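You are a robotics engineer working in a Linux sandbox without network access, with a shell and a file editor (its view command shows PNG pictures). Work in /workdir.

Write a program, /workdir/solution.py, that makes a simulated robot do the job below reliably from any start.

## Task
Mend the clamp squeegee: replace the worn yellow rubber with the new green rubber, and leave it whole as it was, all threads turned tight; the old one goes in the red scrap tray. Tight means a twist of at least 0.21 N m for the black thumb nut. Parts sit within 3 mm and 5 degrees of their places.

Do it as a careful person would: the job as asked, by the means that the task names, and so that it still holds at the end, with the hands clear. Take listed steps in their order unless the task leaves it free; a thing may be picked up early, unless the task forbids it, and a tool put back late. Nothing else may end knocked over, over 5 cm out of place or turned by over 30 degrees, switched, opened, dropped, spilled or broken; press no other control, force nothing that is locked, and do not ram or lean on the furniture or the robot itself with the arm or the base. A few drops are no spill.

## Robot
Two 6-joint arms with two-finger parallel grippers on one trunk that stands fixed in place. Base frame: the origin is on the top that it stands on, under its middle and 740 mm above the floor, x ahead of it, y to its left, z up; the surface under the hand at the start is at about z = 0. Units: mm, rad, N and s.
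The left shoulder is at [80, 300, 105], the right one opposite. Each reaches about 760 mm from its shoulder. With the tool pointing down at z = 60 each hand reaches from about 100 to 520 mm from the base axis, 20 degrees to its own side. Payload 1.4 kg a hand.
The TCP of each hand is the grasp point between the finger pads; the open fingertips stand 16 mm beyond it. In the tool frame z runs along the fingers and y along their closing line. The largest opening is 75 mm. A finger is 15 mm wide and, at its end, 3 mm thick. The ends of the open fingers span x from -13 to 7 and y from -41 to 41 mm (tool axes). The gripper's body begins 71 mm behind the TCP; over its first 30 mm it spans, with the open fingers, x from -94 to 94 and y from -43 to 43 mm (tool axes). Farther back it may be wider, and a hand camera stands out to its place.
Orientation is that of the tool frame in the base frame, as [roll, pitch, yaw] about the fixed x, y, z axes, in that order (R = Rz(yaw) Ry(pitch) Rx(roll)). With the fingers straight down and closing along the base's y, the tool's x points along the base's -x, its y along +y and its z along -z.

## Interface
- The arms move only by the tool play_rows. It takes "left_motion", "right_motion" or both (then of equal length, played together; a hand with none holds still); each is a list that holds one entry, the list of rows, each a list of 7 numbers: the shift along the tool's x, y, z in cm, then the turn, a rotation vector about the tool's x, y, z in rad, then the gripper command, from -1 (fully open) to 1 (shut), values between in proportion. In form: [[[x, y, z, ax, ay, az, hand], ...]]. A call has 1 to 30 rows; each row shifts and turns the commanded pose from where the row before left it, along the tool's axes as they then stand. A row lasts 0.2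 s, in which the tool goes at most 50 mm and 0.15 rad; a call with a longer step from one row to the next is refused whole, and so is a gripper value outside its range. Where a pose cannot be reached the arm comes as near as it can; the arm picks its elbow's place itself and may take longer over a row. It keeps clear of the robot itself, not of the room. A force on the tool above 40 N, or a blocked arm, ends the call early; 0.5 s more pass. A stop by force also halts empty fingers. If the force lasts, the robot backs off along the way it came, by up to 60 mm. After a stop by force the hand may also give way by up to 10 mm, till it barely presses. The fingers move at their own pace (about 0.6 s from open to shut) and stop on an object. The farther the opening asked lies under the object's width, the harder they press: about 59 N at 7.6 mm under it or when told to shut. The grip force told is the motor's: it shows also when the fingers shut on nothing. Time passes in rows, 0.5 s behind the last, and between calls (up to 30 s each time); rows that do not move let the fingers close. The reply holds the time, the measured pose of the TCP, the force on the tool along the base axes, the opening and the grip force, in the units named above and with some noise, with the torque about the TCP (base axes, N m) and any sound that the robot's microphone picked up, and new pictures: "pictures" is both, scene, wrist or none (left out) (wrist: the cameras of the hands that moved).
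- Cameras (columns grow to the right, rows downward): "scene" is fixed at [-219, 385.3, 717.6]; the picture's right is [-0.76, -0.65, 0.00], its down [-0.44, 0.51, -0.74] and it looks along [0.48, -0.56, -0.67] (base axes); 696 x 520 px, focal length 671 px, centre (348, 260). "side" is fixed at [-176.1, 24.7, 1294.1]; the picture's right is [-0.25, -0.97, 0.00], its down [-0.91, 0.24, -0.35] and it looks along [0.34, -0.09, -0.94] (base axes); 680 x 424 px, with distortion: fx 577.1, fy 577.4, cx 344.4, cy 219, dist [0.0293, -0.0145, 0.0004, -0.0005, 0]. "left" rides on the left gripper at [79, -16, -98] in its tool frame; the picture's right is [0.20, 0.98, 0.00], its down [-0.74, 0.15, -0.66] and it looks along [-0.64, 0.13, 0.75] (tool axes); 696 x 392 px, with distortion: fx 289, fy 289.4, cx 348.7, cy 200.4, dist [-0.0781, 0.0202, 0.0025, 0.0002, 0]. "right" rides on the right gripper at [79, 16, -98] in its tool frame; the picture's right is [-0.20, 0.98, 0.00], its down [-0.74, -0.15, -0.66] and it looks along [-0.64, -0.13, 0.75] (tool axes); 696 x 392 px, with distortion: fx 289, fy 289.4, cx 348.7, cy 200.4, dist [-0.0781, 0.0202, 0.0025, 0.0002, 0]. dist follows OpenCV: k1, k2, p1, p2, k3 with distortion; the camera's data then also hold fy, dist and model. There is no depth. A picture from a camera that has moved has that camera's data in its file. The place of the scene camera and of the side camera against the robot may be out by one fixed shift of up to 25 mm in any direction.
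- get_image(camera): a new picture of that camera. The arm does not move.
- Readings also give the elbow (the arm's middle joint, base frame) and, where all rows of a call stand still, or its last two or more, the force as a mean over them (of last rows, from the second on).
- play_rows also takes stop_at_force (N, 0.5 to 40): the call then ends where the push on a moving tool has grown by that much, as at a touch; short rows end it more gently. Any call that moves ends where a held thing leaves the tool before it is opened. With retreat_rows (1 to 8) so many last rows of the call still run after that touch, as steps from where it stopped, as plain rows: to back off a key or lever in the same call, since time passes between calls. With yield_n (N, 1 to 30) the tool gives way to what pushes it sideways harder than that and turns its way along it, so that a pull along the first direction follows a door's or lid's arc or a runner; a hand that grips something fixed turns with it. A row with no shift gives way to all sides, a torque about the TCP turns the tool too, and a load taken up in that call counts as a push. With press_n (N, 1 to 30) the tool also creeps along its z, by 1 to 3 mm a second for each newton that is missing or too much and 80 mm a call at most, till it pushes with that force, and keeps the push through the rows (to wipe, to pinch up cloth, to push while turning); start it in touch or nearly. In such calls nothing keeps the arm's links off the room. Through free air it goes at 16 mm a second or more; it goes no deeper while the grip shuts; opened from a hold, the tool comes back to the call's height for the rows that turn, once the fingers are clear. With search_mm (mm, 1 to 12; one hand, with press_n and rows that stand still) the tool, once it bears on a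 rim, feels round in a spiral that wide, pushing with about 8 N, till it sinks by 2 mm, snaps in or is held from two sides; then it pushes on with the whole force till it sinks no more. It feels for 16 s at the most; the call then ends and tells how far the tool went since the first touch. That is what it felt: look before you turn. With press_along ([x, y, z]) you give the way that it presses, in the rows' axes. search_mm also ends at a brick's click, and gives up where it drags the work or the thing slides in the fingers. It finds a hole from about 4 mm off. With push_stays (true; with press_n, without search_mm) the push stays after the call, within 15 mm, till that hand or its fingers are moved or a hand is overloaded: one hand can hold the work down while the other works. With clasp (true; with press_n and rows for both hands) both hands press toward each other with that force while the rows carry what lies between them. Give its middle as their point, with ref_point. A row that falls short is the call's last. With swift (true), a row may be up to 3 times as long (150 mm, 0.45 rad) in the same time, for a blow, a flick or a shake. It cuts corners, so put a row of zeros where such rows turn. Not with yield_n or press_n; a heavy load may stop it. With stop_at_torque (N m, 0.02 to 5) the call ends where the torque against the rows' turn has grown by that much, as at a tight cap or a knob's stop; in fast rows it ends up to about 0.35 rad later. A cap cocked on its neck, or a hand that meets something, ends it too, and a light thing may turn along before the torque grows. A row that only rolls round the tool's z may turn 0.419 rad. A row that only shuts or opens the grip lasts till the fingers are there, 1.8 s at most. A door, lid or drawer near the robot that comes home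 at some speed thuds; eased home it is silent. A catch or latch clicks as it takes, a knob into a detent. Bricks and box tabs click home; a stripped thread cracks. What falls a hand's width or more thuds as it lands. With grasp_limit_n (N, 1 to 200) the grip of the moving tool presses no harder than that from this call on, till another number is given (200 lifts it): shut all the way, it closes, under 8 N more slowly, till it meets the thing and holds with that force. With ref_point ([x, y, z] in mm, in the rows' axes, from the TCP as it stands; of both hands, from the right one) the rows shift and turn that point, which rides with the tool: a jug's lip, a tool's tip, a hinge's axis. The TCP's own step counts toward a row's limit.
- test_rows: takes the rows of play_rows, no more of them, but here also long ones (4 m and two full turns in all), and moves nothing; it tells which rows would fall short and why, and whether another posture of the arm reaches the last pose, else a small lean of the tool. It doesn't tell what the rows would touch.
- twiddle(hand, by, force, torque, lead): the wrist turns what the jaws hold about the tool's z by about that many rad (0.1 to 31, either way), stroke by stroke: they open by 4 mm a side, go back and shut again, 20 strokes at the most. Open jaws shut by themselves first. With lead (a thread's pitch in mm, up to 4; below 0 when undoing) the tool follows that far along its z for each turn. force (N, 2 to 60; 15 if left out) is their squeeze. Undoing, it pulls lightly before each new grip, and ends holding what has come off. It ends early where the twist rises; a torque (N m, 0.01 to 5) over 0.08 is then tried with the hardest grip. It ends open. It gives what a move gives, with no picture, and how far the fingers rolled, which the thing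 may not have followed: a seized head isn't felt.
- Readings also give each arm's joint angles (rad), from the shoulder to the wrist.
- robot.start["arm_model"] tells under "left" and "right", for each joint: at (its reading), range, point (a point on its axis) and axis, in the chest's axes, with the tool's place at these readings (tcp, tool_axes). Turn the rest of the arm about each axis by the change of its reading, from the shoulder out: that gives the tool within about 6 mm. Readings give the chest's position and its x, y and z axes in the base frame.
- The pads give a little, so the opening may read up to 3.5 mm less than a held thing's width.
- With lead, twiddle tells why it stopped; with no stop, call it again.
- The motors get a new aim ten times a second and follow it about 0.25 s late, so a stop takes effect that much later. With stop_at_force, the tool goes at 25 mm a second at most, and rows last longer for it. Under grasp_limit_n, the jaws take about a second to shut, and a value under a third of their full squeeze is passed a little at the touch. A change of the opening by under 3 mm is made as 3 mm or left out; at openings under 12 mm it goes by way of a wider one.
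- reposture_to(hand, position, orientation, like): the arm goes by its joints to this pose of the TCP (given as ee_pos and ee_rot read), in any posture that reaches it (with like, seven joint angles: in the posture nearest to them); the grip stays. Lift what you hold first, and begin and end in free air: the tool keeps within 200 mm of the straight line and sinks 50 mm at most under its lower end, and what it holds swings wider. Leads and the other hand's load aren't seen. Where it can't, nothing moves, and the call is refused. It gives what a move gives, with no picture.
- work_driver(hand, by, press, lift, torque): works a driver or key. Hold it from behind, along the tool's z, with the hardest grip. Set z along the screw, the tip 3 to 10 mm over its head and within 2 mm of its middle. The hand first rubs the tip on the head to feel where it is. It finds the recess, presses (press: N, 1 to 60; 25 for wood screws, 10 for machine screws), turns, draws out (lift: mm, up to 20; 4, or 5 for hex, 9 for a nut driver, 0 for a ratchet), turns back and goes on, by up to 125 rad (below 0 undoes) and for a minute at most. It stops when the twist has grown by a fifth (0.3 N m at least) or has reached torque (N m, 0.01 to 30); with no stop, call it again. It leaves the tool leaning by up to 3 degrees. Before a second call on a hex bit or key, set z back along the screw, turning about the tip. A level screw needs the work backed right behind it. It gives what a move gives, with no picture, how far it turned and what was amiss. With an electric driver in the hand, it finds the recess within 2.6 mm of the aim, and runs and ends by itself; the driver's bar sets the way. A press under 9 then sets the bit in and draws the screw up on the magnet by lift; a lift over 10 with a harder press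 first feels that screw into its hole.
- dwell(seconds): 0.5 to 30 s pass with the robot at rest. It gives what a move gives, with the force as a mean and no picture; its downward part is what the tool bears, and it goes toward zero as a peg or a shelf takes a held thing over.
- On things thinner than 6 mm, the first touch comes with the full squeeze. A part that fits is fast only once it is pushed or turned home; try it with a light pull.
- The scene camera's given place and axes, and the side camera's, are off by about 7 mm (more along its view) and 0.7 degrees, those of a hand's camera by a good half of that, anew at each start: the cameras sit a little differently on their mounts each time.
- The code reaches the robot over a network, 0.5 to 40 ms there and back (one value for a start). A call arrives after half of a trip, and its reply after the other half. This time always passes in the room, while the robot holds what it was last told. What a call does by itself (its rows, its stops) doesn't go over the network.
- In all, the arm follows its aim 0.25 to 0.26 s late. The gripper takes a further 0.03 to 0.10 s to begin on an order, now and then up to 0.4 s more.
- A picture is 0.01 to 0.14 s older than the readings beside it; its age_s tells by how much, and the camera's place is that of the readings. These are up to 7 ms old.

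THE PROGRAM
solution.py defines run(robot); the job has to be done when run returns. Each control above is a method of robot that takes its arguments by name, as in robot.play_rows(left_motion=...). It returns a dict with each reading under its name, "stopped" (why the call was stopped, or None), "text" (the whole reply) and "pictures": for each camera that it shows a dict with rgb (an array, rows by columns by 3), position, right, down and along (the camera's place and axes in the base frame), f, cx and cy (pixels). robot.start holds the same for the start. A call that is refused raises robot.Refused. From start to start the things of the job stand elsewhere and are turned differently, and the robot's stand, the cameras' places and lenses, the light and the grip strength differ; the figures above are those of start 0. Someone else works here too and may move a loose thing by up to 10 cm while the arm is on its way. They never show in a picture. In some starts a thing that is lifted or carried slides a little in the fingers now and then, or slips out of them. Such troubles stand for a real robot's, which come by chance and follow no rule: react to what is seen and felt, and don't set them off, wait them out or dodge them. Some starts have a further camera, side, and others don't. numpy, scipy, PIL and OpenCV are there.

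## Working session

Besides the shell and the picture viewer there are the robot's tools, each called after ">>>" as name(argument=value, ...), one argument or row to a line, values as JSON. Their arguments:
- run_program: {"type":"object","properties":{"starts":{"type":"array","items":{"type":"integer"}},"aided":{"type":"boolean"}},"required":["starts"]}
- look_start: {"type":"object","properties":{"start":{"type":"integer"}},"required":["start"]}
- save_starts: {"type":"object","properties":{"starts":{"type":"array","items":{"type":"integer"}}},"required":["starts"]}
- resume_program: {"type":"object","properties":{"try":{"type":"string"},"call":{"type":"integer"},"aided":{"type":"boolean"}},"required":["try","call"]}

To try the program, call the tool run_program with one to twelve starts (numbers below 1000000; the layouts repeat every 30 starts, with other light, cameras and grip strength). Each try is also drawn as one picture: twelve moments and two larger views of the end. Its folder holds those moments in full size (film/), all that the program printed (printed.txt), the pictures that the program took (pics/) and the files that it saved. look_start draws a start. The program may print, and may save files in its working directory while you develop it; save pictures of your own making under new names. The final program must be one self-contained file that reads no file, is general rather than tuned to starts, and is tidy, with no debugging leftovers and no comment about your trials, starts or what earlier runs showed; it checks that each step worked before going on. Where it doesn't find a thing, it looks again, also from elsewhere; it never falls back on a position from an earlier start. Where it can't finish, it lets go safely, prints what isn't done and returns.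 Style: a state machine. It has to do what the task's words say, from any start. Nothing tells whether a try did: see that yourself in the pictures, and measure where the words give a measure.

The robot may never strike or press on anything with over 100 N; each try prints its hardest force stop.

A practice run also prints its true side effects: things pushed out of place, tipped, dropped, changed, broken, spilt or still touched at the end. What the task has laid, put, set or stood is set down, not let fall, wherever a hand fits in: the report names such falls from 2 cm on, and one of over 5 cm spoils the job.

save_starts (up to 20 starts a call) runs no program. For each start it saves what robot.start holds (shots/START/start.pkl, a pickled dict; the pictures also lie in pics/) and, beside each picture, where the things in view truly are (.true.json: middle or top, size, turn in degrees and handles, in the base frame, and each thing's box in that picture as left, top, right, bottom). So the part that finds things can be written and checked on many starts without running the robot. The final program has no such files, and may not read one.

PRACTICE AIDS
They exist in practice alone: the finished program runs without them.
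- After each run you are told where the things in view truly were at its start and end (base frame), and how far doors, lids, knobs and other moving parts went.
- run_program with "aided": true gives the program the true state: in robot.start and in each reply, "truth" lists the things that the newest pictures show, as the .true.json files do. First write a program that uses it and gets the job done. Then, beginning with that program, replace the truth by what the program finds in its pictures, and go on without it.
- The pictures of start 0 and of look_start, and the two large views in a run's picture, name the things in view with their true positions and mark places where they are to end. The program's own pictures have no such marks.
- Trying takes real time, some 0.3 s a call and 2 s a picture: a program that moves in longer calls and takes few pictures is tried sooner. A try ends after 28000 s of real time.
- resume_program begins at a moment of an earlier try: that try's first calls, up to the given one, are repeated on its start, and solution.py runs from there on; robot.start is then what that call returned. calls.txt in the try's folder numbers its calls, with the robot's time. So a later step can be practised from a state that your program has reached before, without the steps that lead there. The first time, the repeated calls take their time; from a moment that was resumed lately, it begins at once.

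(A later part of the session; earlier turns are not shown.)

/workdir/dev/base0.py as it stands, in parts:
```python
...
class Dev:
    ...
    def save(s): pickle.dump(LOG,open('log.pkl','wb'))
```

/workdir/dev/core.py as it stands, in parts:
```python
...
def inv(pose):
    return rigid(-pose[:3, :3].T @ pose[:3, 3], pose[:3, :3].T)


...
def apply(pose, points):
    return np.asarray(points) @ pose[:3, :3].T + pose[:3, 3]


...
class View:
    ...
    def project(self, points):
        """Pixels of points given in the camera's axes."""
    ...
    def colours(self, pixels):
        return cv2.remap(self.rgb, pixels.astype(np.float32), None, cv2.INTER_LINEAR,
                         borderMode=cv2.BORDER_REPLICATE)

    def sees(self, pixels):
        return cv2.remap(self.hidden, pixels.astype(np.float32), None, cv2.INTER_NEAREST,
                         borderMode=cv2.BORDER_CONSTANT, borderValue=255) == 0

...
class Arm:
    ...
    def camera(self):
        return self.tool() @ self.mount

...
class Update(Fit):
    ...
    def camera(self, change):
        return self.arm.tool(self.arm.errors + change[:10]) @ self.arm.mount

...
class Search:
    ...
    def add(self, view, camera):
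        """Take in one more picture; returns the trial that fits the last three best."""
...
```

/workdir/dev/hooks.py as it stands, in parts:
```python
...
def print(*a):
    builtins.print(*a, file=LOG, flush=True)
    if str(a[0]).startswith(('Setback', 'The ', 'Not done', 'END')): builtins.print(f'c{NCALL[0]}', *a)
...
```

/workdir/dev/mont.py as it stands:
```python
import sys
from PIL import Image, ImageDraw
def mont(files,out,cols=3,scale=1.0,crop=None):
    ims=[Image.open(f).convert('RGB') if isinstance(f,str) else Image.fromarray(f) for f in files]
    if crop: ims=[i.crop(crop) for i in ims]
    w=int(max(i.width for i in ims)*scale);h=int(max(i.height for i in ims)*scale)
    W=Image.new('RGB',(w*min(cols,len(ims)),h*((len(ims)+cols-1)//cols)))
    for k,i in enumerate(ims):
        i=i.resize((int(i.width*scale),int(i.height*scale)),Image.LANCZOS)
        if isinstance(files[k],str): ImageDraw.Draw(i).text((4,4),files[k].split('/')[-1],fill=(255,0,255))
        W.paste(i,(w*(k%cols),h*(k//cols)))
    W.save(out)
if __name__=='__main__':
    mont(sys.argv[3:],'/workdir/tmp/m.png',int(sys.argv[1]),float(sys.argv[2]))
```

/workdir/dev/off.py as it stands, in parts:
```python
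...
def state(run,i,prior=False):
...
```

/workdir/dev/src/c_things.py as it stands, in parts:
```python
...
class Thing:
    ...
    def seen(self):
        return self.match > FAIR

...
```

```bash
cd /workdir/dev && export OMP_NUM_THREADS=1 OPENBLAS_NUM_THREADS=1 && ls ../runs | tr '\n' ' ' && cat t_reg.py && cat > t_cast.py <<'EOF'
from off import *
import glob
def rb(c):
    g=c[...,1]+4; return np.stack([np.log((c[...,0]+4)/g),np.log((c[...,2]+4)/g),g/160],-1)
def face(J,A,v,thing,x0,x1,y0,y1,z,n=25):
    P=np.array([(x,y,z) for x in np.linspace(x0,x1,n) for y in np.linspace(y0,y1,n)])
    q=apply(inv(A.camera())@thing.pose,P); px=v.project(q)[None]; ok=v.sees(px)[0]&(q[:,2]>20)&(abs(q[:,0]/q[:,2])<1.5)&(abs(q[:,1]/q[:,2])<1)
    return np.median(rb(v.colours(px)[0][ok]),0) if ok.sum()>10 else np.full(3,np.nan)
rows=[];seen=set()
for d in sorted(glob.glob('/workdir/runs/0[12]*_start*')):
    run=d.split('/')[-1]; n=run.split('start')[1]
    if n in seen or not os.path.exists(d+'/log.txt') or not open(d+'/log.txt').read(30).startswith('===== SURVEY'): continue
    seen.add(n); done=set()
    for i in range(6):
        try: J,A,v=state(run,i)
        except Exception as e: break
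        if A.side in done: continue
        done.add(A.side)
        v.rgb=A.reply['pictures'][A.side]['rgb'].astype(np.float32)
        fing=np.median(rb(cv2.blur(v.rgb,(5,5))[cv2.erode(v.hidden,np.ones((15,15),np.uint8))>0]),0)
        w=face(J,A,v,J.board,-150,-45,-200,290,9); m=face(J,A,v,J.board,126,150,-300,300,0); br=face(J,A,v,J.handle,58,80,-90,90,38); g=face(J,A,v,J.new,-30,10,-90,90,9); bar=face(J,A,v,J.bar,-10,10,-35,35,12)
        rows.append(np.r_[w,fing,m,br,g,bar]); print(run,A.side[0],'wood',w,'fing',fing,'mat',m,'brown',br,'green',g)
np.save('/workdir/tmp/cast.npy',rows)
R=np.array(rows); np.set_printoptions(precision=3)
print(len(R)); print('mean',np.nanmean(R,0)); print('std ',np.nanstd(R,0))
for nm,k in (('wood',0),('fing',3)):
    D=R.reshape(len(R),-1,3).copy(); D[...,2]=np.log(D[...,2]); D=D-D[:,k//3:k//3+1]; print('rel',nm,np.nanstd(D,0).ravel())
EOF
python3 t_cast.py
```

```text
002_start0 003_start0 003_start1 003_start11 003_start2 004_start0 005_start0 005_start11 006_start0 007_start0 008_start0 008_start3 009_start3 010_start3 011_start3 012_start3 013_start0 013_start1 013_start11 013_start2 013_start4 013_start7 014_start2 014_start4 015_start2 015_start4 016_start4 017_start4 018_start10 018_start12 018_start13 018_start5 018_start6 018_start7 018_start8 018_start9 019_start8 020_start14 020_start15 020_start16 020_start17 020_start18 020_start30 020_start31 020_start33 020_start39 020_start40 020_start41 020_start42 021_start17 022_start17 023_start19 023_start32 023_start34 023_start35 023_start36 023_start37 023_start38 023_start39 023_start43 023_start44 023_start45 023_start47 024_start60 024_start61 024_start62 024_start63 024_start64 024_start65 024_start66 024_start67 024_start68 024_start69 024_start70 024_start71 025_start65 026_start70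 027_start72 027_start73 027_start74 027_start75 027_start76 027_start77 027_start78 027_start79 027_start90 027_start91 027_start92 027_start93 028_start100 028_start101 028_start102 028_start103 028_start104 028_start105 028_start94 028_start95 028_start96 028_start97 028_start98 028_start99 # re-fit recorded looks from their priors
from off import *
import glob,sys,re
from multiprocessing import Pool
cv2.setNumThreads(1)
def one(run):
    out=[]; L=open(f'/workdir/runs/{run}/log.txt').read().split('Setback')[0]
    ids=[int(m) for m in re.findall(r'  #(\d+) \(',L)]
    for i in ids:
        if i<2 or i%3: continue
        J,A,v=state(run,i,True); rec=pickle.load(open(f'/workdir/runs/{run}/fit/{i:03d}.pkl','rb'))
        fit=Update.best(J,A,v); fit.accept()
        for t,f in zip(J.things,fit.fitting):
            if len(f)<60: continue
            out.append((run,i,SHORT[t.name],rec['things'][t.name][2],fit.matches[t],norm((t.place()-rec['things'][t.name][0])[:3,3]),norm((A.tool()-t.place())[:2,3])))
    return out
runs=[r.split('/')[-1] for r in sorted(glob.glob(f'/workdir/runs/{sys.argv[1]}_*'))]
R=sum(Pool(2).map(one,runs),[]); pickle.dump(R,open('/workdir/tmp/reg.pkl','wb'))
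for n in ('old','new','T','bar','H','n0','n1'):
    r=[x for x in R if x[2]==n and x[6]<(70 if n=='H' else 40)]; a=np.array([x[3:] for x in r])
    print(n,len(r),'was',np.percentile(a[:,0],[0,5,25,50]),'now',np.percentile(a[:,1],[0,5,25,50]),'moved',np.percentile(a[:,2],[50,95,100]))
    print('   ',[(x[0][4:],x[1],round(float(x[4]),2)) for x in sorted(r,key=lambda x:x[4])[:6]])
013_start0 l wood [ 0.14 -0.31  1.1 ] fing [-0.02 -0.07  0.37] mat [-0.03 -0.16  0.55] brown [ 0.37 -0.3   0.47] green [-0.74 -0.49  1.05]
013_start0 r wood [ 0.16 -0.31  1.15] fing [ 0.04 -0.09  0.38] mat [-0.05 -0.16  0.63] brown [ 0.35 -0.27  0.43] green [-0.63 -0.46  1.14]
013_start1 l wood [ 0.21 -0.37  1.15] fing [ 0.04 -0.1   0.44] mat [-0.16 -0.21  0.68] brown [ 0.46 -0.4   0.43] green [-0.62 -0.52  1.2 ]
013_start1 r wood [ 0.16 -0.33  1.06] fing [ 0.03 -0.1   0.4 ] mat [-0.19 -0.19  0.6 ] brown [ 0.34 -0.28  0.45] green [-0.58 -0.46  1.07]
013_start11 l wood [ 0.13 -0.33  1.22] fing [-0.02 -0.08  0.48] mat [-0.24 -0.17  0.73] brown [ 0.35 -0.31  0.51] green [-0.7  -0.49  1.26]
013_start11 r wood [ 0.16 -0.33  0.94] fing [ 0.03 -0.11  0.29] mat [-0.18 -0.18  0.46] brown [ 0.34 -0.27  0.34] green [-0.59 -0.46  0.97]
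013_start2 l wood [ 0.25 -0.39  0.97] fing [ 0.09 -0.1   0.33] mat [-0.13 -0.24  0.58] brown [ 0.49 -0.39  0.35] green [-0.65 -0.57  1.02]
013_start2 r wood [ 0.19 -0.36  1.09] fing [ 0.06 -0.1   0.36] mat [-0.15 -0.22  0.55] brown [ 0.39 -0.3   0.4 ] green [-0.64 -0.53  1.03]
013_start4 l wood [ 0.16 -0.37  1.08] fing [ 0.   -0.1   0.44] mat [-0.22 -0.2   0.69] brown [ 0.38 -0.35  0.41] green [-0.69 -0.53  1.14]
013_start4 r wood [ 0.19 -0.37  1.07] fing [ 0.07 -0.17  0.33] mat [-0.15 -0.23  0.61] brown [ 0.39 -0.34  0.46] green [-0.53 -0.51  1.06]
013_start7 l wood [ 0.13 -0.3   1.18] fing [-0.03 -0.02  0.43] mat [-0.24 -0.15  0.68] brown [ 0.36 -0.3   0.45] green [-0.71 -0.46  1.18]
013_start7 r wood [ 0.17 -0.33  0.92] fing [ 0.04 -0.1   0.33] mat [-0.17 -0.2   0.55] brown [ 0.4  -0.33  0.38] green [-0.64 -0.52  0.93]
018_start10 l wood [ 0.13 -0.29  1.16] fing [-0.03 -0.03  0.42] mat [-0.24 -0.15  0.7 ] brown [ 0.37 -0.3   0.5 ] green [-0.74 -0.47  1.19]
018_start10 r wood [ 0.16 -0.3   1.1 ] fing [ 0.03 -0.08  0.41] mat [-0.18 -0.17  0.59] brown [ 0.35 -0.26  0.42] green [-0.55 -0.41  1.15]
018_start12 l wood [ 0.17 -0.37  1.06] fing [ 0.   -0.1   0.39] mat [-0.22 -0.21  0.7 ] brown [ 0.43 -0.4   0.44] green [-0.7  -0.53  1.11]
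018_start12 r wood [ 0.2  -0.36  1.01] fing [ 0.1  -0.16  0.3 ] mat [-0.14 -0.23  0.56] brown [ 0.42 -0.35  0.39] green [-0.48 -0.45  1.17]
018_start13 l wood [ 0.15 -0.37  1.23] fing [-0.01 -0.08  0.53] mat [-0.22 -0.21  0.71] brown [ 0.34 -0.3   0.52] green [-0.69 -0.51  1.27]
018_start13 r wood [ 0.15 -0.33  1.14] fing [ 0.   -0.06  0.38] mat [-0.19 -0.19  0.6 ] brown [ 0.32 -0.26  0.46] green [-0.58 -0.45  1.13]
018_start5 l wood [ 0.18 -0.36  1.01] fing [ 0.02 -0.1   0.42] mat [-0.18 -0.19  0.6 ] brown [ 0.38 -0.32  0.39] green [-0.59 -0.44  1.16]
018_start5 r wood [ 0.15 -0.28  1.12] fing [ 0.03 -0.08  0.38] mat [-0.18 -0.15  0.6 ] brown [ 0.35 -0.27  0.48] green [-0.55 -0.4   1.2 ]
018_start6 l wood [ 0.2  -0.33  1.1 ] fing [ 0.05 -0.07  0.37] mat [-0.17 -0.18  0.63] brown [ 0.45 -0.34  0.4 ] green [-0.67 -0.51  1.11]
018_start6 r wood [ 0.17 -0.28  0.97] fing [ 0.06 -0.06  0.31] mat [-0.16 -0.14  0.48] brown [ 0.39 -0.27  0.37] green [-0.63 -0.45  0.94]
018_start8 l wood [ 0.21 -0.42  0.83] fing [ 0.05 -0.12  0.3 ] mat [-0.1  -0.27  0.49] brown [ 0.44 -0.4   0.33] green [-0.35 -0.4   1.05]
018_start8 r wood [ 0.22 -0.38  1.1 ] fing [ 0.1  -0.16  0.33] mat [-0.03 -0.24  0.6 ] brown [ 0.43 -0.36  0.46] green [-0.51 -0.52  1.08]
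018_start9 l wood [ 0.21 -0.38  1.  ] fing [ 0.04 -0.11  0.38] mat [-0.16 -0.21  0.54] brown [ 0.43 -0.35  0.43] green [-0.66 -0.54  1.01]
018_start9 r wood [ 0.14 -0.32  0.97] fing [-0.   -0.05  0.34] mat [-0.18 -0.15  0.42] brown [ 0.29 -0.22  0.37] green [-0.62 -0.43  1.  ]
020_start14 l wood [ 0.13 -0.32  1.23] fing [-0.01 -0.08  0.53] mat [-0.24 -0.18  0.72] brown [ 0.35 -0.31  0.51] green [-0.69 -0.49  1.22]
020_start14 r wood [ 0.2  -0.36  1.12] fing [ 0.08 -0.14  0.42] mat [-0.14 -0.22  0.58] brown [ 0.37 -0.3   0.46] green [-0.48 -0.47  1.21]
020_start15 l wood [ 0.17 -0.33  1.08] fing [ 0.01 -0.08  0.42] mat [-0.2  -0.17  0.61] brown [ 0.35 -0.28  0.45] green [-0.67 -0.48  1.11]
020_start15 r wood [ 0.15 -0.31  1.21] fing [ 0.01 -0.09  0.43] mat [-0.19 -0.16  0.63] brown [ 0.31 -0.25  0.5 ] green [-0.59 -0.42  1.27]
020_start16 l wood [ 0.21 -0.37  0.97] fing [ 0.05 -0.11  0.4 ] mat [-0.17 -0.22  0.6 ] brown [ 0.42 -0.34  0.39] green [-0.67 -0.54  0.94]
020_start16 r wood [ 0.18 -0.31  1.14] fing [ 0.04 -0.08  0.34] mat [-0.15 -0.17  0.56] brown [ 0.34 -0.25  0.41] green [-0.55 -0.45  1.19]
020_start17 l wood [ 0.2  -0.41  0.94] fing [ 0.03 -0.1   0.38] mat [-0.16 -0.25  0.54] brown [ 0.42 -0.38  0.4 ] green [-0.65 -0.56  0.96]
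020_start17 r wood [ 0.19 -0.38  0.96] fing [ 0.05 -0.11  0.31] mat [-0.14 -0.23  0.48] brown [ 0.38 -0.31  0.38] green [-0.54 -0.49  0.96]
020_start18 l wood [ 0.21 -0.39  0.87] fing [ 0.06 -0.1   0.33] mat [-0.15 -0.22  0.57] brown [ 0.42 -0.33  0.33] green [-0.64 -0.53  0.92]
020_start18 r wood [ 0.2  -0.37  0.95] fing [ 0.08 -0.14  0.32] mat [-0.15 -0.22  0.56] brown [ 0.41 -0.35  0.36] green [-0.59 -0.53  0.98]
020_start30 l wood [ 0.19 -0.33  1.07] fing [ 0.04 -0.06  0.39] mat [ 0.02 -0.16  0.59] brown [ 0.42 -0.3   0.45] green [-0.66 -0.48  1.07]
020_start30 r wood [ 0.17 -0.28  1.12] fing [ 0.05 -0.04  0.4 ] mat [-0.03 -0.13  0.61] brown [ 0.37 -0.24  0.44] green [-0.56 -0.41  1.18]
020_start31 l wood [ 0.14 -0.32  0.96] fing [-0.01 -0.05  0.37] mat [-0.23 -0.16  0.71] brown [ 0.38 -0.32  0.41] green [-0.49 -0.35  1.18]
020_start31 r wood [ 0.2  -0.33  1.03] fing [ 0.11 -0.13  0.3 ] mat [-0.13 -0.21  0.62] brown [ 0.44 -0.35  0.41] green [-0.56 -0.51  1.01]
020_start33 l wood [ 0.21 -0.37  1.05] fing [ 0.06 -0.12  0.4 ] mat [-0.16 -0.22  0.64] brown [ 0.47 -0.4   0.41] green [-0.65 -0.54  1.08]
020_start33 r wood [ 0.2  -0.36  1.22] fing [ 0.08 -0.15  0.41] mat [-0.14 -0.22  0.67] brown [ 0.39 -0.32  0.47] green [-0.51 -0.46  1.29]
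020_start39 l wood [ 0.2  -0.37  0.98] fing [ 0.03 -0.04  0.39] mat [-0.17 -0.2   0.56] brown [ 0.44 -0.34  0.39] green [-0.62 -0.5   0.95]
020_start39 r wood [ 0.14 -0.28  1.12] fing [-0.    0.    0.38] mat [-0.13 -0.13  0.58] brown [ 0.31 -0.17  0.48] green [-0.48 -0.31  1.31]
020_start40 l wood [ 0.09 -0.31  1.47] fing [ 0.02 -0.07  0.52] mat [-0.2  -0.18  0.91] brown [ 0.42 -0.34  0.61] green [-0.64 -0.47  1.49]
020_start40 r wood [ 0.15 -0.27  1.35] fing [ 0.07 -0.08  0.41] mat [-0.16 -0.16  0.71] brown [ 0.39 -0.26  0.51] green [-0.47 -0.36  1.51]
020_start41 l wood [ 0.19 -0.44  0.98] fing [ 0.03 -0.14  0.42] mat [-0.18 -0.26  0.59] brown [ 0.41 -0.41  0.42] green [-0.67 -0.58  1.03]
020_start41 r wood [ 0.17 -0.36  0.88] fing [ 0.03 -0.12  0.29] mat [-0.18 -0.21  0.44] brown [ 0.36 -0.3   0.3 ] green [-0.64 -0.5   0.92]
020_start42 l wood [ 0.16 -0.35  1.23] fing [ 0.02 -0.1   0.44] mat [-0.21 -0.21  0.81] brown [ 0.42 -0.38  0.51] green [-0.69 -0.52  1.3 ]
020_start42 r wood [ 0.17 -0.34  1.33] fing [ 0.07 -0.15  0.4 ] mat [-0.15 -0.23  0.71] brown [ 0.38 -0.34  0.5 ] green [-0.5  -0.44  1.52]
023_start19 l wood [ 0.17 -0.31  1.11] fing [ 0.   -0.02  0.43] mat [-0.06 -0.15  0.6 ] brown [ 0.36 -0.25  0.49] green [-0.65 -0.44  1.17]
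023_start19 r wood [ 0.17 -0.29  1.07] fing [ 0.02 -0.03  0.39] mat [-0.17 -0.15  0.54] brown [ 0.34 -0.22  0.42] green [-0.59 -0.42  1.09]
023_start32 l wood [ 0.14 -0.34  1.  ] fing [-0.03 -0.05  0.41] mat [-0.23 -0.17  0.59] brown [ 0.36 -0.31  0.4 ] green [-0.73 -0.51  0.99]
023_start32 r wood [ 0.18 -0.36  0.85] fing [ 0.04 -0.09  0.33] mat [-0.17 -0.2   0.45] brown [ 0.37 -0.3   0.34] green [-0.65 -0.53  0.84]
023_start34 l wood [ 0.26 -0.43  1.1 ] fing [ 0.11 -0.14  0.37] mat [-0.11 -0.26  0.67] brown [ 0.47 -0.38  0.39] green [-0.51 -0.53  1.12]
023_start34 r wood [ 0.19 -0.36  0.93] fing [ 0.08 -0.13  0.27] mat [-0.16 -0.21  0.52] brown [ 0.41 -0.32  0.36] green [-0.63 -0.53  0.87]
023_start35 l wood [ 0.18 -0.29  1.04] fing [ 0.02 -0.01  0.43] mat [-0.18 -0.13  0.6 ] brown [ 0.37 -0.24  0.42] green [-0.72 -0.47  1.03]
023_start35 r wood [ 0.15 -0.27  1.08] fing [ 0.01 -0.03  0.36] mat [-0.17 -0.12  0.57] brown [ 0.34 -0.23  0.44] green [-0.62 -0.4   1.12]
023_start36 l wood [ 0.17 -0.33  1.19] fing [ 0.01 -0.07  0.42] mat [-0.19 -0.17  0.68] brown [ 0.41 -0.32  0.45] green [-0.68 -0.49  1.25]
023_start36 r wood [ 0.2  -0.32  0.94] fing [ 0.09 -0.09  0.3 ] mat [-0.13 -0.19  0.5 ] brown [ 0.44 -0.33  0.37] green [-0.55 -0.47  0.94]
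023_start37 l wood [ 0.18 -0.36  1.1 ] fing [ 0.02 -0.1   0.38] mat [-0.19 -0.21  0.64] brown [ 0.41 -0.34  0.42] green [-0.66 -0.52  1.15]
023_start37 r wood [ 0.16 -0.32  1.16] fing [ 0.03 -0.08  0.37] mat [-0.18 -0.19  0.63] brown [ 0.38 -0.29  0.45] green [-0.63 -0.49  1.07]
023_start38 l wood [ 0.19 -0.32  1.24] fing [ 0.05 -0.09  0.47] mat [-0.15 -0.17  0.67] brown [ 0.41 -0.29  0.51] green [-0.62 -0.48  1.23]
023_start38 r wood [ 0.21 -0.33  1.14] fing [ 0.08 -0.11  0.43] mat [-0.07 -0.19  0.63] brown [ 0.41 -0.29  0.49] green [-0.53 -0.46  1.16]
023_start43 l wood [ 0.23 -0.42  0.94] fing [ 0.08 -0.15  0.36] mat [-0.14 -0.26  0.57] brown [ 0.46 -0.39  0.38] green [-0.6  -0.57  1.02]
023_start43 r wood [ 0.22 -0.4   0.9 ] fing [ 0.1  -0.17  0.28] mat [-0.09 -0.26  0.53] brown [ 0.43 -0.37  0.39] green [-0.5  -0.54  0.91]
023_start44 l wood [ 0.18 -0.4   1.08] fing [ 0.02 -0.12  0.41] mat [-0.2  -0.23  0.66] brown [ 0.42 -0.4   0.44] green [-0.71 -0.58  1.05]
023_start44 r wood [ 0.22 -0.39  0.84] fing [ 0.1  -0.16  0.28] mat [-0.12 -0.25  0.45] brown [ 0.43 -0.36  0.32] green [-0.53 -0.52  0.91]
023_start45 l wood [ 0.13 -0.33  1.23] fing [-0.02 -0.08  0.46] mat [-0.22 -0.19  0.78] brown [ 0.37 -0.33  0.53] green [-0.7  -0.49  1.25]
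023_start45 r wood [ 0.21 -0.35  1.14] fing [ 0.1  -0.16  0.37] mat [-0.11 -0.23  0.69] brown [ 0.43 -0.34  0.49] green [-0.48 -0.48  1.24]
023_start47 l wood [ 0.24 -0.42  1.13] fing [ 0.09 -0.14  0.4 ] mat [-0.11 -0.27  0.63] brown [ 0.49 -0.43  0.47] green [-0.6  -0.58  1.1 ]
023_start47 r wood [ 0.17 -0.36  1.1 ] fing [ 0.04 -0.12  0.37] mat [-0.17 -0.23  0.54] brown [ 0.38 -0.33  0.43] green [-0.61 -0.52  1.1 ]
024_start60 l wood [ 0.18 -0.33  1.3 ] fing [ 0.05 -0.07  0.49] mat [ 0.04 -0.2   0.69] brown [ 0.45 -0.33  0.54] green [-0.6  -0.48  1.35]
024_start60 r wood [ 0.13 -0.33  1.41] fing [ 0.06 -0.1   0.52] mat [ 0.   -0.22  0.81] brown [ 0.39 -0.3   0.57] green [-0.48 -0.44  1.53]
024_start61 l wood [ 0.2  -0.39  0.96] fing [ 0.03 -0.1   0.36] mat [-0.18 -0.22  0.57] brown [ 0.41 -0.34  0.38] green [-0.53 -0.47  1.1 ]
024_start61 r wood [ 0.19 -0.37  1.08] fing [ 0.05 -0.12  0.41] mat [-0.16 -0.22  0.65] brown [ 0.37 -0.32  0.46] green [-0.54 -0.49  1.09]
024_start62 l wood [ 0.19 -0.36  1.22] fing [ 0.03 -0.07  0.47] mat [-0.18 -0.2   0.73] brown [ 0.41 -0.33  0.45] green [-0.63 -0.49  1.22]
024_start62 r wood [ 0.12 -0.29  1.25] fing [-0.01 -0.05  0.47] mat [-0.23 -0.16  0.68] brown [ 0.32 -0.26  0.49] green [-0.7  -0.47  1.22]
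024_start63 l wood [ 0.16 -0.32  1.09] fing [-0.01 -0.07  0.35] mat [-0.23 -0.17  0.64] brown [ 0.4  -0.34  0.4 ] green [-0.72 -0.49  1.17]
024_start63 r wood [ 0.16 -0.32  0.92] fing [ 0.04 -0.1   0.31] mat [-0.19 -0.17  0.5 ] brown [ 0.36 -0.29  0.36] green [-0.58 -0.43  1.05]
024_start64 l wood [ 0.13 -0.34  0.88] fing [-0.02 -0.05  0.3 ] mat [-0.25 -0.17  0.53] brown [ 0.37 -0.33  0.31] green [-0.49 -0.35  1.12]
024_start64 r wood [ 0.19 -0.35  0.97] fing [ 0.08 -0.14  0.31] mat [-0.15 -0.22  0.59] brown [ 0.42 -0.35  0.42] green [-0.6  -0.53  0.94]
024_start65 l wood [ 0.15 -0.36  1.03] fing [-0.   -0.09  0.4 ] mat [-0.21 -0.19  0.61] brown [ 0.39 -0.36  0.38] green [-0.7  -0.52  1.13]
024_start65 r wood [ 0.2  -0.37  1.06] fing [ 0.09 -0.17  0.34] mat [-0.12 -0.23  0.59] brown [ 0.42 -0.36  0.47] green [-0.5  -0.49  1.16]
024_start66 l wood [ 0.21 -0.35  1.06] fing [ 0.05 -0.1   0.35] mat [-0.15 -0.19  0.6 ] brown [ 0.44 -0.35  0.4 ] green [-0.66 -0.52  1.09]
024_start66 r wood [ 0.16 -0.3   1.05] fing [ 0.04 -0.07  0.35] mat [-0.15 -0.15  0.49] brown [ 0.39 -0.29  0.38] green [-0.64 -0.47  1.  ]
024_start67 l wood [ 0.18 -0.3   1.17] fing [ 0.03 -0.02  0.51] mat [-0.18 -0.16  0.74] brown [ 0.44 -0.3   0.49] green [-0.62 -0.44  1.21]
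024_start67 r wood [ 0.14 -0.26  1.25] fing [ 0.01 -0.03  0.41] mat [-0.19 -0.15  0.73] brown [ 0.37 -0.24  0.53] green [-0.57 -0.39  1.18]
024_start68 l wood [ 0.17 -0.34  1.14] fing [ 0.01 -0.07  0.45] mat [-0.19 -0.18  0.71] brown [ 0.4  -0.33  0.49] green [-0.69 -0.5   1.2 ]
024_start68 r wood [ 0.19 -0.32  1.1 ] fing [ 0.06 -0.08  0.35] mat [-0.07 -0.17  0.57] brown [ 0.39 -0.27  0.44] green [-0.57 -0.46  1.15]
024_start69 l wood [ 0.21 -0.39  1.02] fing [ 0.06 -0.11  0.4 ] mat [-0.14 -0.22  0.59] brown [ 0.46 -0.39  0.42] green [-0.63 -0.54  1.07]
024_start69 r wood [ 0.21 -0.36  1.02] fing [ 0.09 -0.14  0.34] mat [-0.11 -0.22  0.54] brown [ 0.4  -0.33  0.42] green [-0.48 -0.45  1.18]
024_start70 l wood [ 0.16 -0.3   0.87] fing [ 0.   -0.03  0.33] mat [-0.22 -0.15  0.57] brown [ 0.42 -0.32  0.36] green [-0.73 -0.48  0.9 ]
024_start70 r wood [ 0.13 -0.28  0.96] fing [ 0.02 -0.07  0.28] mat [-0.22 -0.14  0.48] brown [ 0.34 -0.27  0.35] green [-0.57 -0.39  1.07]
024_start71 l wood [ 0.19 -0.39  1.07] fing [ 0.02 -0.07  0.42] mat [-0.18 -0.22  0.74] brown [ 0.41 -0.35  0.46] green [-0.5  -0.45  1.22]
024_start71 r wood [ 0.21 -0.37  1.26] fing [ 0.08 -0.14  0.4 ] mat [-0.1  -0.24  0.7 ] brown [ 0.4  -0.3   0.52] green [-0.45 -0.47  1.41]
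027_start72 l wood [ 0.21 -0.37  1.07] fing [ 0.06 -0.1   0.39] mat [-0.15 -0.22  0.65] brown [ 0.44 -0.35  0.46] green [-0.64 -0.53  1.11]
027_start72 r wood [ 0.16 -0.32  1.16] fing [ 0.03 -0.08  0.37] mat [-0.18 -0.18  0.61] brown [ 0.35 -0.27  0.44] green [-0.54 -0.41  1.25]
027_start73 l wood [ 0.24 -0.4   1.19] fing [ 0.09 -0.13  0.47] mat [-0.12 -0.25  0.77] brown [ 0.47 -0.39  0.46] green [-0.56 -0.53  1.27]
027_start73 r wood [ 0.22 -0.37  1.09] fing [ 0.11 -0.15  0.33] mat [-0.1  -0.23  0.55] brown [ 0.43 -0.34  0.41] green [-0.55 -0.52  1.03]
027_start74 l wood [ 0.2  -0.37  1.05] fing [ 0.04 -0.09  0.36] mat [-0.17 -0.21  0.61] brown [ 0.44 -0.36  0.41] green [-0.69 -0.55  1.05]
027_start74 r wood [ 0.25 -0.37  1.07] fing [ 0.12 -0.13  0.35] mat [-0.08 -0.22  0.56] brown [ 0.45 -0.33  0.41] green [-0.49 -0.49  1.11]
027_start75 l wood [ 0.17 -0.38  1.02] fing [ 0.01 -0.11  0.38] mat [-0.19 -0.2   0.58] brown [ 0.37 -0.33  0.42] green [-0.71 -0.54  1.03]
027_start75 r wood [ 0.17 -0.35  1.04] fing [ 0.04 -0.12  0.33] mat [-0.17 -0.2   0.53] brown [ 0.34 -0.28  0.38] green [-0.59 -0.47  1.1 ]
027_start76 l wood [ 0.15 -0.33  0.99] fing [-0.01 -0.06  0.38] mat [-0.22 -0.16  0.61] brown [ 0.39 -0.33  0.4 ] green [-0.7  -0.49  1.02]
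027_start76 r wood [ 0.18 -0.31  0.93] fing [ 0.05 -0.08  0.31] mat [-0.14 -0.16  0.5 ] brown [ 0.37 -0.26  0.38] green [-0.59 -0.46  0.99]
027_start77 l wood [ 0.19 -0.37  1.03] fing [ 0.03 -0.1   0.39] mat [-0.17 -0.22  0.58] brown [ 0.43 -0.37  0.43] green [-0.67 -0.54  1.09]
027_start77 r wood [ 0.2  -0.33  1.07] fing [ 0.07 -0.09  0.36] mat [-0.14 -0.19  0.56] brown [ 0.4  -0.3   0.41] green [-0.55 -0.47  1.14]
027_start78 l wood [ 0.12 -0.35  0.94] fing [-0.04 -0.06  0.34] mat [-0.25 -0.18  0.62] brown [ 0.34 -0.31  0.35] green [-0.66 -0.45  1.06]
027_start78 r wood [ 0.16 -0.34  0.93] fing [ 0.04 -0.12  0.28] mat [-0.2  -0.2   0.51] brown [ 0.37 -0.32  0.34] green [-0.62 -0.49  0.96]
027_start79 l wood [ 0.23 -0.43  0.93] fing [ 0.08 -0.17  0.36] mat [-0.06 -0.27  0.53] brown [ 0.44 -0.4   0.4 ] green [-0.55 -0.55  1.  ]
027_start79 r wood [ 0.2  -0.37  0.91] fing [ 0.08 -0.15  0.33] mat [-0.12 -0.23  0.52] brown [ 0.4  -0.33  0.42] green [-0.5  -0.49  0.98]
027_start90 l wood [ 0.18 -0.32  1.1 ] fing [ 0.01 -0.07  0.4 ] mat [-0.03 -0.15  0.58] brown [ 0.39 -0.29  0.45] green [-0.65 -0.47  1.13]
027_start90 r wood [ 0.14 -0.25  0.92] fing [ 0.   -0.03  0.33] mat [-0.04 -0.1   0.5 ] brown [ 0.32 -0.21  0.37] green [-0.61 -0.38  0.94]
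027_start91 l wood [ 0.21 -0.31  0.99] fing [ 0.06 -0.07  0.38] mat [-0.15 -0.17  0.72] brown [ 0.43 -0.3   0.4 ] green [-0.42 -0.35  1.14]
027_start91 r wood [ 0.15 -0.25  1.39] fing [ 0.04 -0.04  0.49] mat [ 0.17 -0.14  0.83] brown [ 0.25 -0.14  0.85] green [nan nan nan]
027_start92 l wood [ 0.19 -0.34  1.16] fing [ 0.03 -0.07  0.41] mat [-0.18 -0.19  0.69] brown [ 0.43 -0.34  0.45] green [-0.66 -0.51  1.18]
027_start92 r wood [ 0.19 -0.36  1.03] fing [ 0.07 -0.14  0.36] mat [-0.15 -0.23  0.57] brown [ 0.41 -0.34  0.42] green [-0.61 -0.54  1.02]
027_start93 l wood [ 0.2  -0.32  1.21] fing [ 0.05 -0.07  0.44] mat [-0.18 -0.18  0.79] brown [ 0.45 -0.35  0.48] green [-0.65 -0.49  1.23]
027_start93 r wood [ 0.14 -0.22  1.22] fing [ 0.02 -0.01  0.38] mat [-0.2  -0.09  0.69] brown [ 0.35 -0.2   0.47] green [-0.56 -0.33  1.41]
028_start100 l wood [ 0.18 -0.35  1.11] fing [ 0.01 -0.05  0.39] mat [-0.2  -0.19  0.64] brown [ 0.41 -0.34  0.46] green [-0.66 -0.51  1.09]
028_start100 r wood [ 0.22 -0.38  1.08] fing [ 0.09 -0.13  0.33] mat [-0.12 -0.23  0.5 ] brown [ 0.41 -0.32  0.38] green [-0.49 -0.48  1.11]
028_start101 l wood [ 0.18 -0.4   0.87] fing [ 0.02 -0.1   0.38] mat [-0.18 -0.22  0.55] brown [ 0.36 -0.32  0.37] green [-0.66 -0.54  0.94]
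028_start101 r wood [ 0.18 -0.38  0.9 ] fing [ 0.05 -0.14  0.31] mat [-0.17 -0.24  0.46] brown [ 0.36 -0.32  0.35] green [-0.56 -0.51  1.03]
028_start102 l wood [ 0.14 -0.29  1.21] fing [-0.01 -0.05  0.46] mat [-0.23 -0.16  0.8 ] brown [ 0.39 -0.31  0.52] green [-0.72 -0.47  1.26]
028_start102 r wood [ 0.14 -0.29  1.23] fing [ 0.04 -0.09  0.41] mat [-0.16 -0.18  0.68] brown [ 0.35 -0.27  0.49] green [-0.5  -0.38  1.4 ]
028_start103 l wood [ 0.17 -0.3   0.94] fing [-0.   -0.01  0.36] mat [-0.21 -0.14  0.53] brown [ 0.38 -0.26  0.36] green [-0.69 -0.45  0.97]
028_start103 r wood [ 0.16 -0.25  0.97] fing [0.01 0.   0.34] mat [-0.14 -0.1   0.5 ] brown [ 0.32 -0.16  0.4 ] green [-0.56 -0.36  1.02]
028_start104 l wood [ 0.16 -0.26  1.12] fing [ 0.02 -0.03  0.41] mat [-0.2  -0.13  0.72] brown [ 0.43 -0.29  0.46] green [-0.66 -0.43  1.23]
028_start104 r wood [ 0.09 -0.23  1.36] fing [-0.04 -0.02  0.45] mat [-0.25 -0.1   0.72] brown [ 0.27 -0.19  0.55] green [-0.6  -0.34  1.51]
028_start105 l wood [ 0.16 -0.32  1.18] fing [ 0.01 -0.07  0.41] mat [-0.2  -0.19  0.73] brown [ 0.4  -0.33  0.49] green [-0.65 -0.47  1.26]
028_start105 r wood [ 0.15 -0.28  1.23] fing [ 0.02 -0.08  0.39] mat [-0.18 -0.16  0.72] brown [ 0.35 -0.26  0.52] green [-0.55 -0.39  1.36]
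028_start94 l wood [ 0.2  -0.37  1.09] fing [ 0.05 -0.11  0.41] mat [-0.17 -0.22  0.66] brown [ 0.43 -0.37  0.41] green [-0.63 -0.52  1.15]
028_start94 r wood [ 0.24 -0.34  1.18] fing [ 0.13 -0.12  0.38] mat [-0.08 -0.2   0.67] brown [ 0.47 -0.33  0.5 ] green [-0.5  -0.51  1.18]
028_start95 l wood [ 0.14 -0.32  1.18] fing [-0.02 -0.08  0.43] mat [-0.21 -0.17  0.63] brown [ 0.37 -0.31  0.46] green [-0.68 -0.48  1.22]
028_start95 r wood [ 0.19 -0.32  1.02] fing [ 0.07 -0.12  0.32] mat [-0.12 -0.19  0.6 ] brown [ 0.4  -0.31  0.44] green [-0.54 -0.45  1.05]
028_start96 l wood [ 0.21 -0.41  1.05] fing [ 0.05 -0.15  0.39] mat [-0.16 -0.25  0.6 ] brown [ 0.43 -0.4   0.41] green [-0.65 -0.57  1.09]
028_start96 r wood [ 0.15 -0.32  1.11] fing [ 0.02 -0.09  0.39] mat [-0.18 -0.18  0.54] brown [ 0.35 -0.29  0.45] green [-0.65 -0.49  1.07]
028_start97 l wood [ 0.19 -0.39  1.27] fing [ 0.04 -0.13  0.46] mat [-0.18 -0.24  0.77] brown [ 0.45 -0.42  0.49] green [-0.65 -0.55  1.32]
028_start97 r wood [ 0.19 -0.36  1.11] fing [ 0.1  -0.17  0.32] mat [-0.13 -0.25  0.63] brown [ 0.44 -0.37  0.43] green [-0.57 -0.54  0.99]
028_start98 l wood [ 0.2  -0.36  1.03] fing [ 0.04 -0.09  0.37] mat [-0.15 -0.21  0.57] brown [ 0.44 -0.36  0.42] green [-0.66 -0.52  1.01]
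028_start98 r wood [ 0.16 -0.31  1.01] fing [ 0.02 -0.07  0.33] mat [-0.14 -0.16  0.53] brown [ 0.35 -0.26  0.41] green [-0.62 -0.46  1.06]
028_start99 l wood [ 0.16 -0.34  1.03] fing [-0.02 -0.05  0.41] mat [-0.21 -0.16  0.57] brown [ 0.38 -0.3   0.41] green [-0.7  -0.49  1.03]
028_start99 r wood [ 0.21 -0.34  0.93] fing [ 0.07 -0.08  0.29] mat [-0.1  -0.19  0.4 ] brown [ 0.36 -0.25  0.35] green [-0.51 -0.44  0.95]
144
mean [ 0.178 -0.34   1.077  0.038 -0.092  0.382 -0.156 -0.193  0.612  0.393 -0.314  0.434 -0.604 -0.48   1.12   0.032 -0.06   0.767]
std  [0.031 0.042 0.124 0.037 0.04  0.056 0.061 0.038 0.091 0.044 0.053 0.066 0.077 0.055 0.139 0.033 0.036 0.181]
rel wood [0.    0.    0.    0.021 0.029 0.094 0.056 0.015 0.089 0.029 0.029 0.067 0.073 0.036 0.058 0.014 0.015 0.197]
rel fing [0.021 0.029 0.094 0.    0.    0.    0.051 0.02  0.094 0.038 0.04  0.099 0.062 0.046 0.108 0.024 0.021 0.259]
```

```bash
cd /workdir/dev && export OMP_NUM_THREADS=1 OPENBLAS_NUM_THREADS=1 && cat > t_lim.py <<'EOF'
from off import *
import sys,types,glob
for run,i in (('028_start101',47),('028_start101',48),('028_start101',49),('028_start101',50),('028_start101',105),('028_start101',106)):
    J,A,v=state(run,i); np.set_printoptions(precision=3); print(i,A.joints)
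print(A.chain.low-.03,A.chain.high+.03)
# how close do normal runs come to the limits
Q=[]
for d in sorted(glob.glob('/workdir/runs/027_*'))+sorted(glob.glob('/workdir/runs/020_*')):
    for f in sorted(glob.glob(d+'/fit/*.pkl')):
        Q.append(pickle.load(open(f,'rb'))['joints'])
Q=np.array(Q); print(Q.min(0),Q.max(0)); print(np.percentile(Q[:,3],[50,90,95,99]))
EOF
python3 t_lim.py; grep -h "TEXT" ../runs/02[03478]_*/log.txt | grep -o "row [0-9]*: [^;]*" | sed 's/row [0-9]*: //' | sort | uniq -c; grep -B3 -A3 "c290 " ../runs/028_start96/log.txt | cut -c1-250; grep TEXT ../runs/028_start101/log.txt | head -7
```

```text
47 [ 1.229  0.019  2.178  0.608  2.092 -1.988]
48 [ 1.228  0.077  2.239  0.498  2.094 -1.987]
49 [ 1.241  0.02   2.164  0.629  2.098 -1.988]
50 [ 1.243  0.023  2.165  0.632  2.097 -1.989]
105 [0.646 0.608 1.307 1.485 1.615 0.015]
106 [0.628 0.731 1.298 1.478 1.614 0.   ]
[-2.583 -1.536  0.035 -1.536  0.035 -2.059] [3.019 2.059 3.054 1.536 3.107 2.059]
[-0.678 -0.304  0.946  0.645  1.34  -1.611] [1.272 0.711 2.364 1.505 2.1   2.019]
[1.107 1.312 1.347 1.409]
     11 joint 4 at its end (1 is at the shoulder)
      5 joint 6 at its end (1 is at the shoulder)
     13 the arm would meet the robot's body
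  #140 (-97.2 -46.0 79.8 | 0.4 31.6 169.2) B:1.00 H:1.00 T:0.56 new:1.00 bar:0.88 n0:0.87 n1:1.00 s5 
     T new (-10 -0 22 y0 t0) clam(0 -1 32 y0 t0) blac(-72 12 17 y91 t0) blac(-84 -50 23 y170 t90) worn(-19 -271 18 y270 t0) sque(36 -1 28 y0 t0) red (-19 -270 20 y90 t0)
   TEXT ["right hand out of reach, approached as far as the arm can: row 3 (row 3: the arm would meet the robot's body; short by 7.0 mm and 0.0 rad)"]
851 c290 r pick/align (-97.2 -47.8 64.8 | 0.9 32.2 169.8) d (-8.2 1.0 10.5 | 1.0 0.0 0.1) F [-0.2  0.1  0.4] Mz 0.03 w 43.0 0.1 STOP fell short of its aim 
Setback (start the right nut): the right arm fell short of its aim
===== RECOVER call 290
854 c291 r empty_hand/open_and_rise (-96.9 -48.7 79.4 | 1.2 32.6 169.7) d (-0.1 0.8 -0.8 | 0.3 0.4 -0.0) F [ 0.1 -0.1 -0.6] Mz 0.0 w 43.0 0.1  
   TEXT ['right hand out of reach, approached as far as the arm can: row 2 (row 2: joint 6 at its end (1 is at the shoulder); short by 6.0 mm and 0.017 rad)']
   TEXT ['right hand out of reach, approached as far as the arm can: row 1 (row 1: joint 6 at its end (1 is at the shoulder); short by 14.0 mm and 0.017 rad)']
   TEXT ['right hand out of reach, approached as far as the arm can: row 1 (row 1: joint 6 at its end (1 is at the shoulder); short by 6.0 mm and 0.017 rad)']
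   TEXT ['right hand out of reach, approached as far as the arm can: row 1 (row 1: joint 6 at its end (1 is at the shoulder); short by 3.0 mm and 0.0 rad)']
   TEXT ['right hand out of reach, approached as far as the arm can: row 2 (row 2: joint 6 at its end (1 is at the shoulder); short by 9.0 mm and 0.0 rad)']
   TEXT ['right hand out of reach, approached as far as the arm can: row 3 (row 3: joint 4 at its end (1 is at the shoulder); short by 6.0 mm and 0.035 rad)']
   TEXT ['right hand out of reach, approached as far as the arm can: row 1 (row 1: joint 4 at its end (1 is at the shoulder); short by 9.0 mm and 0.0 rad)']
```

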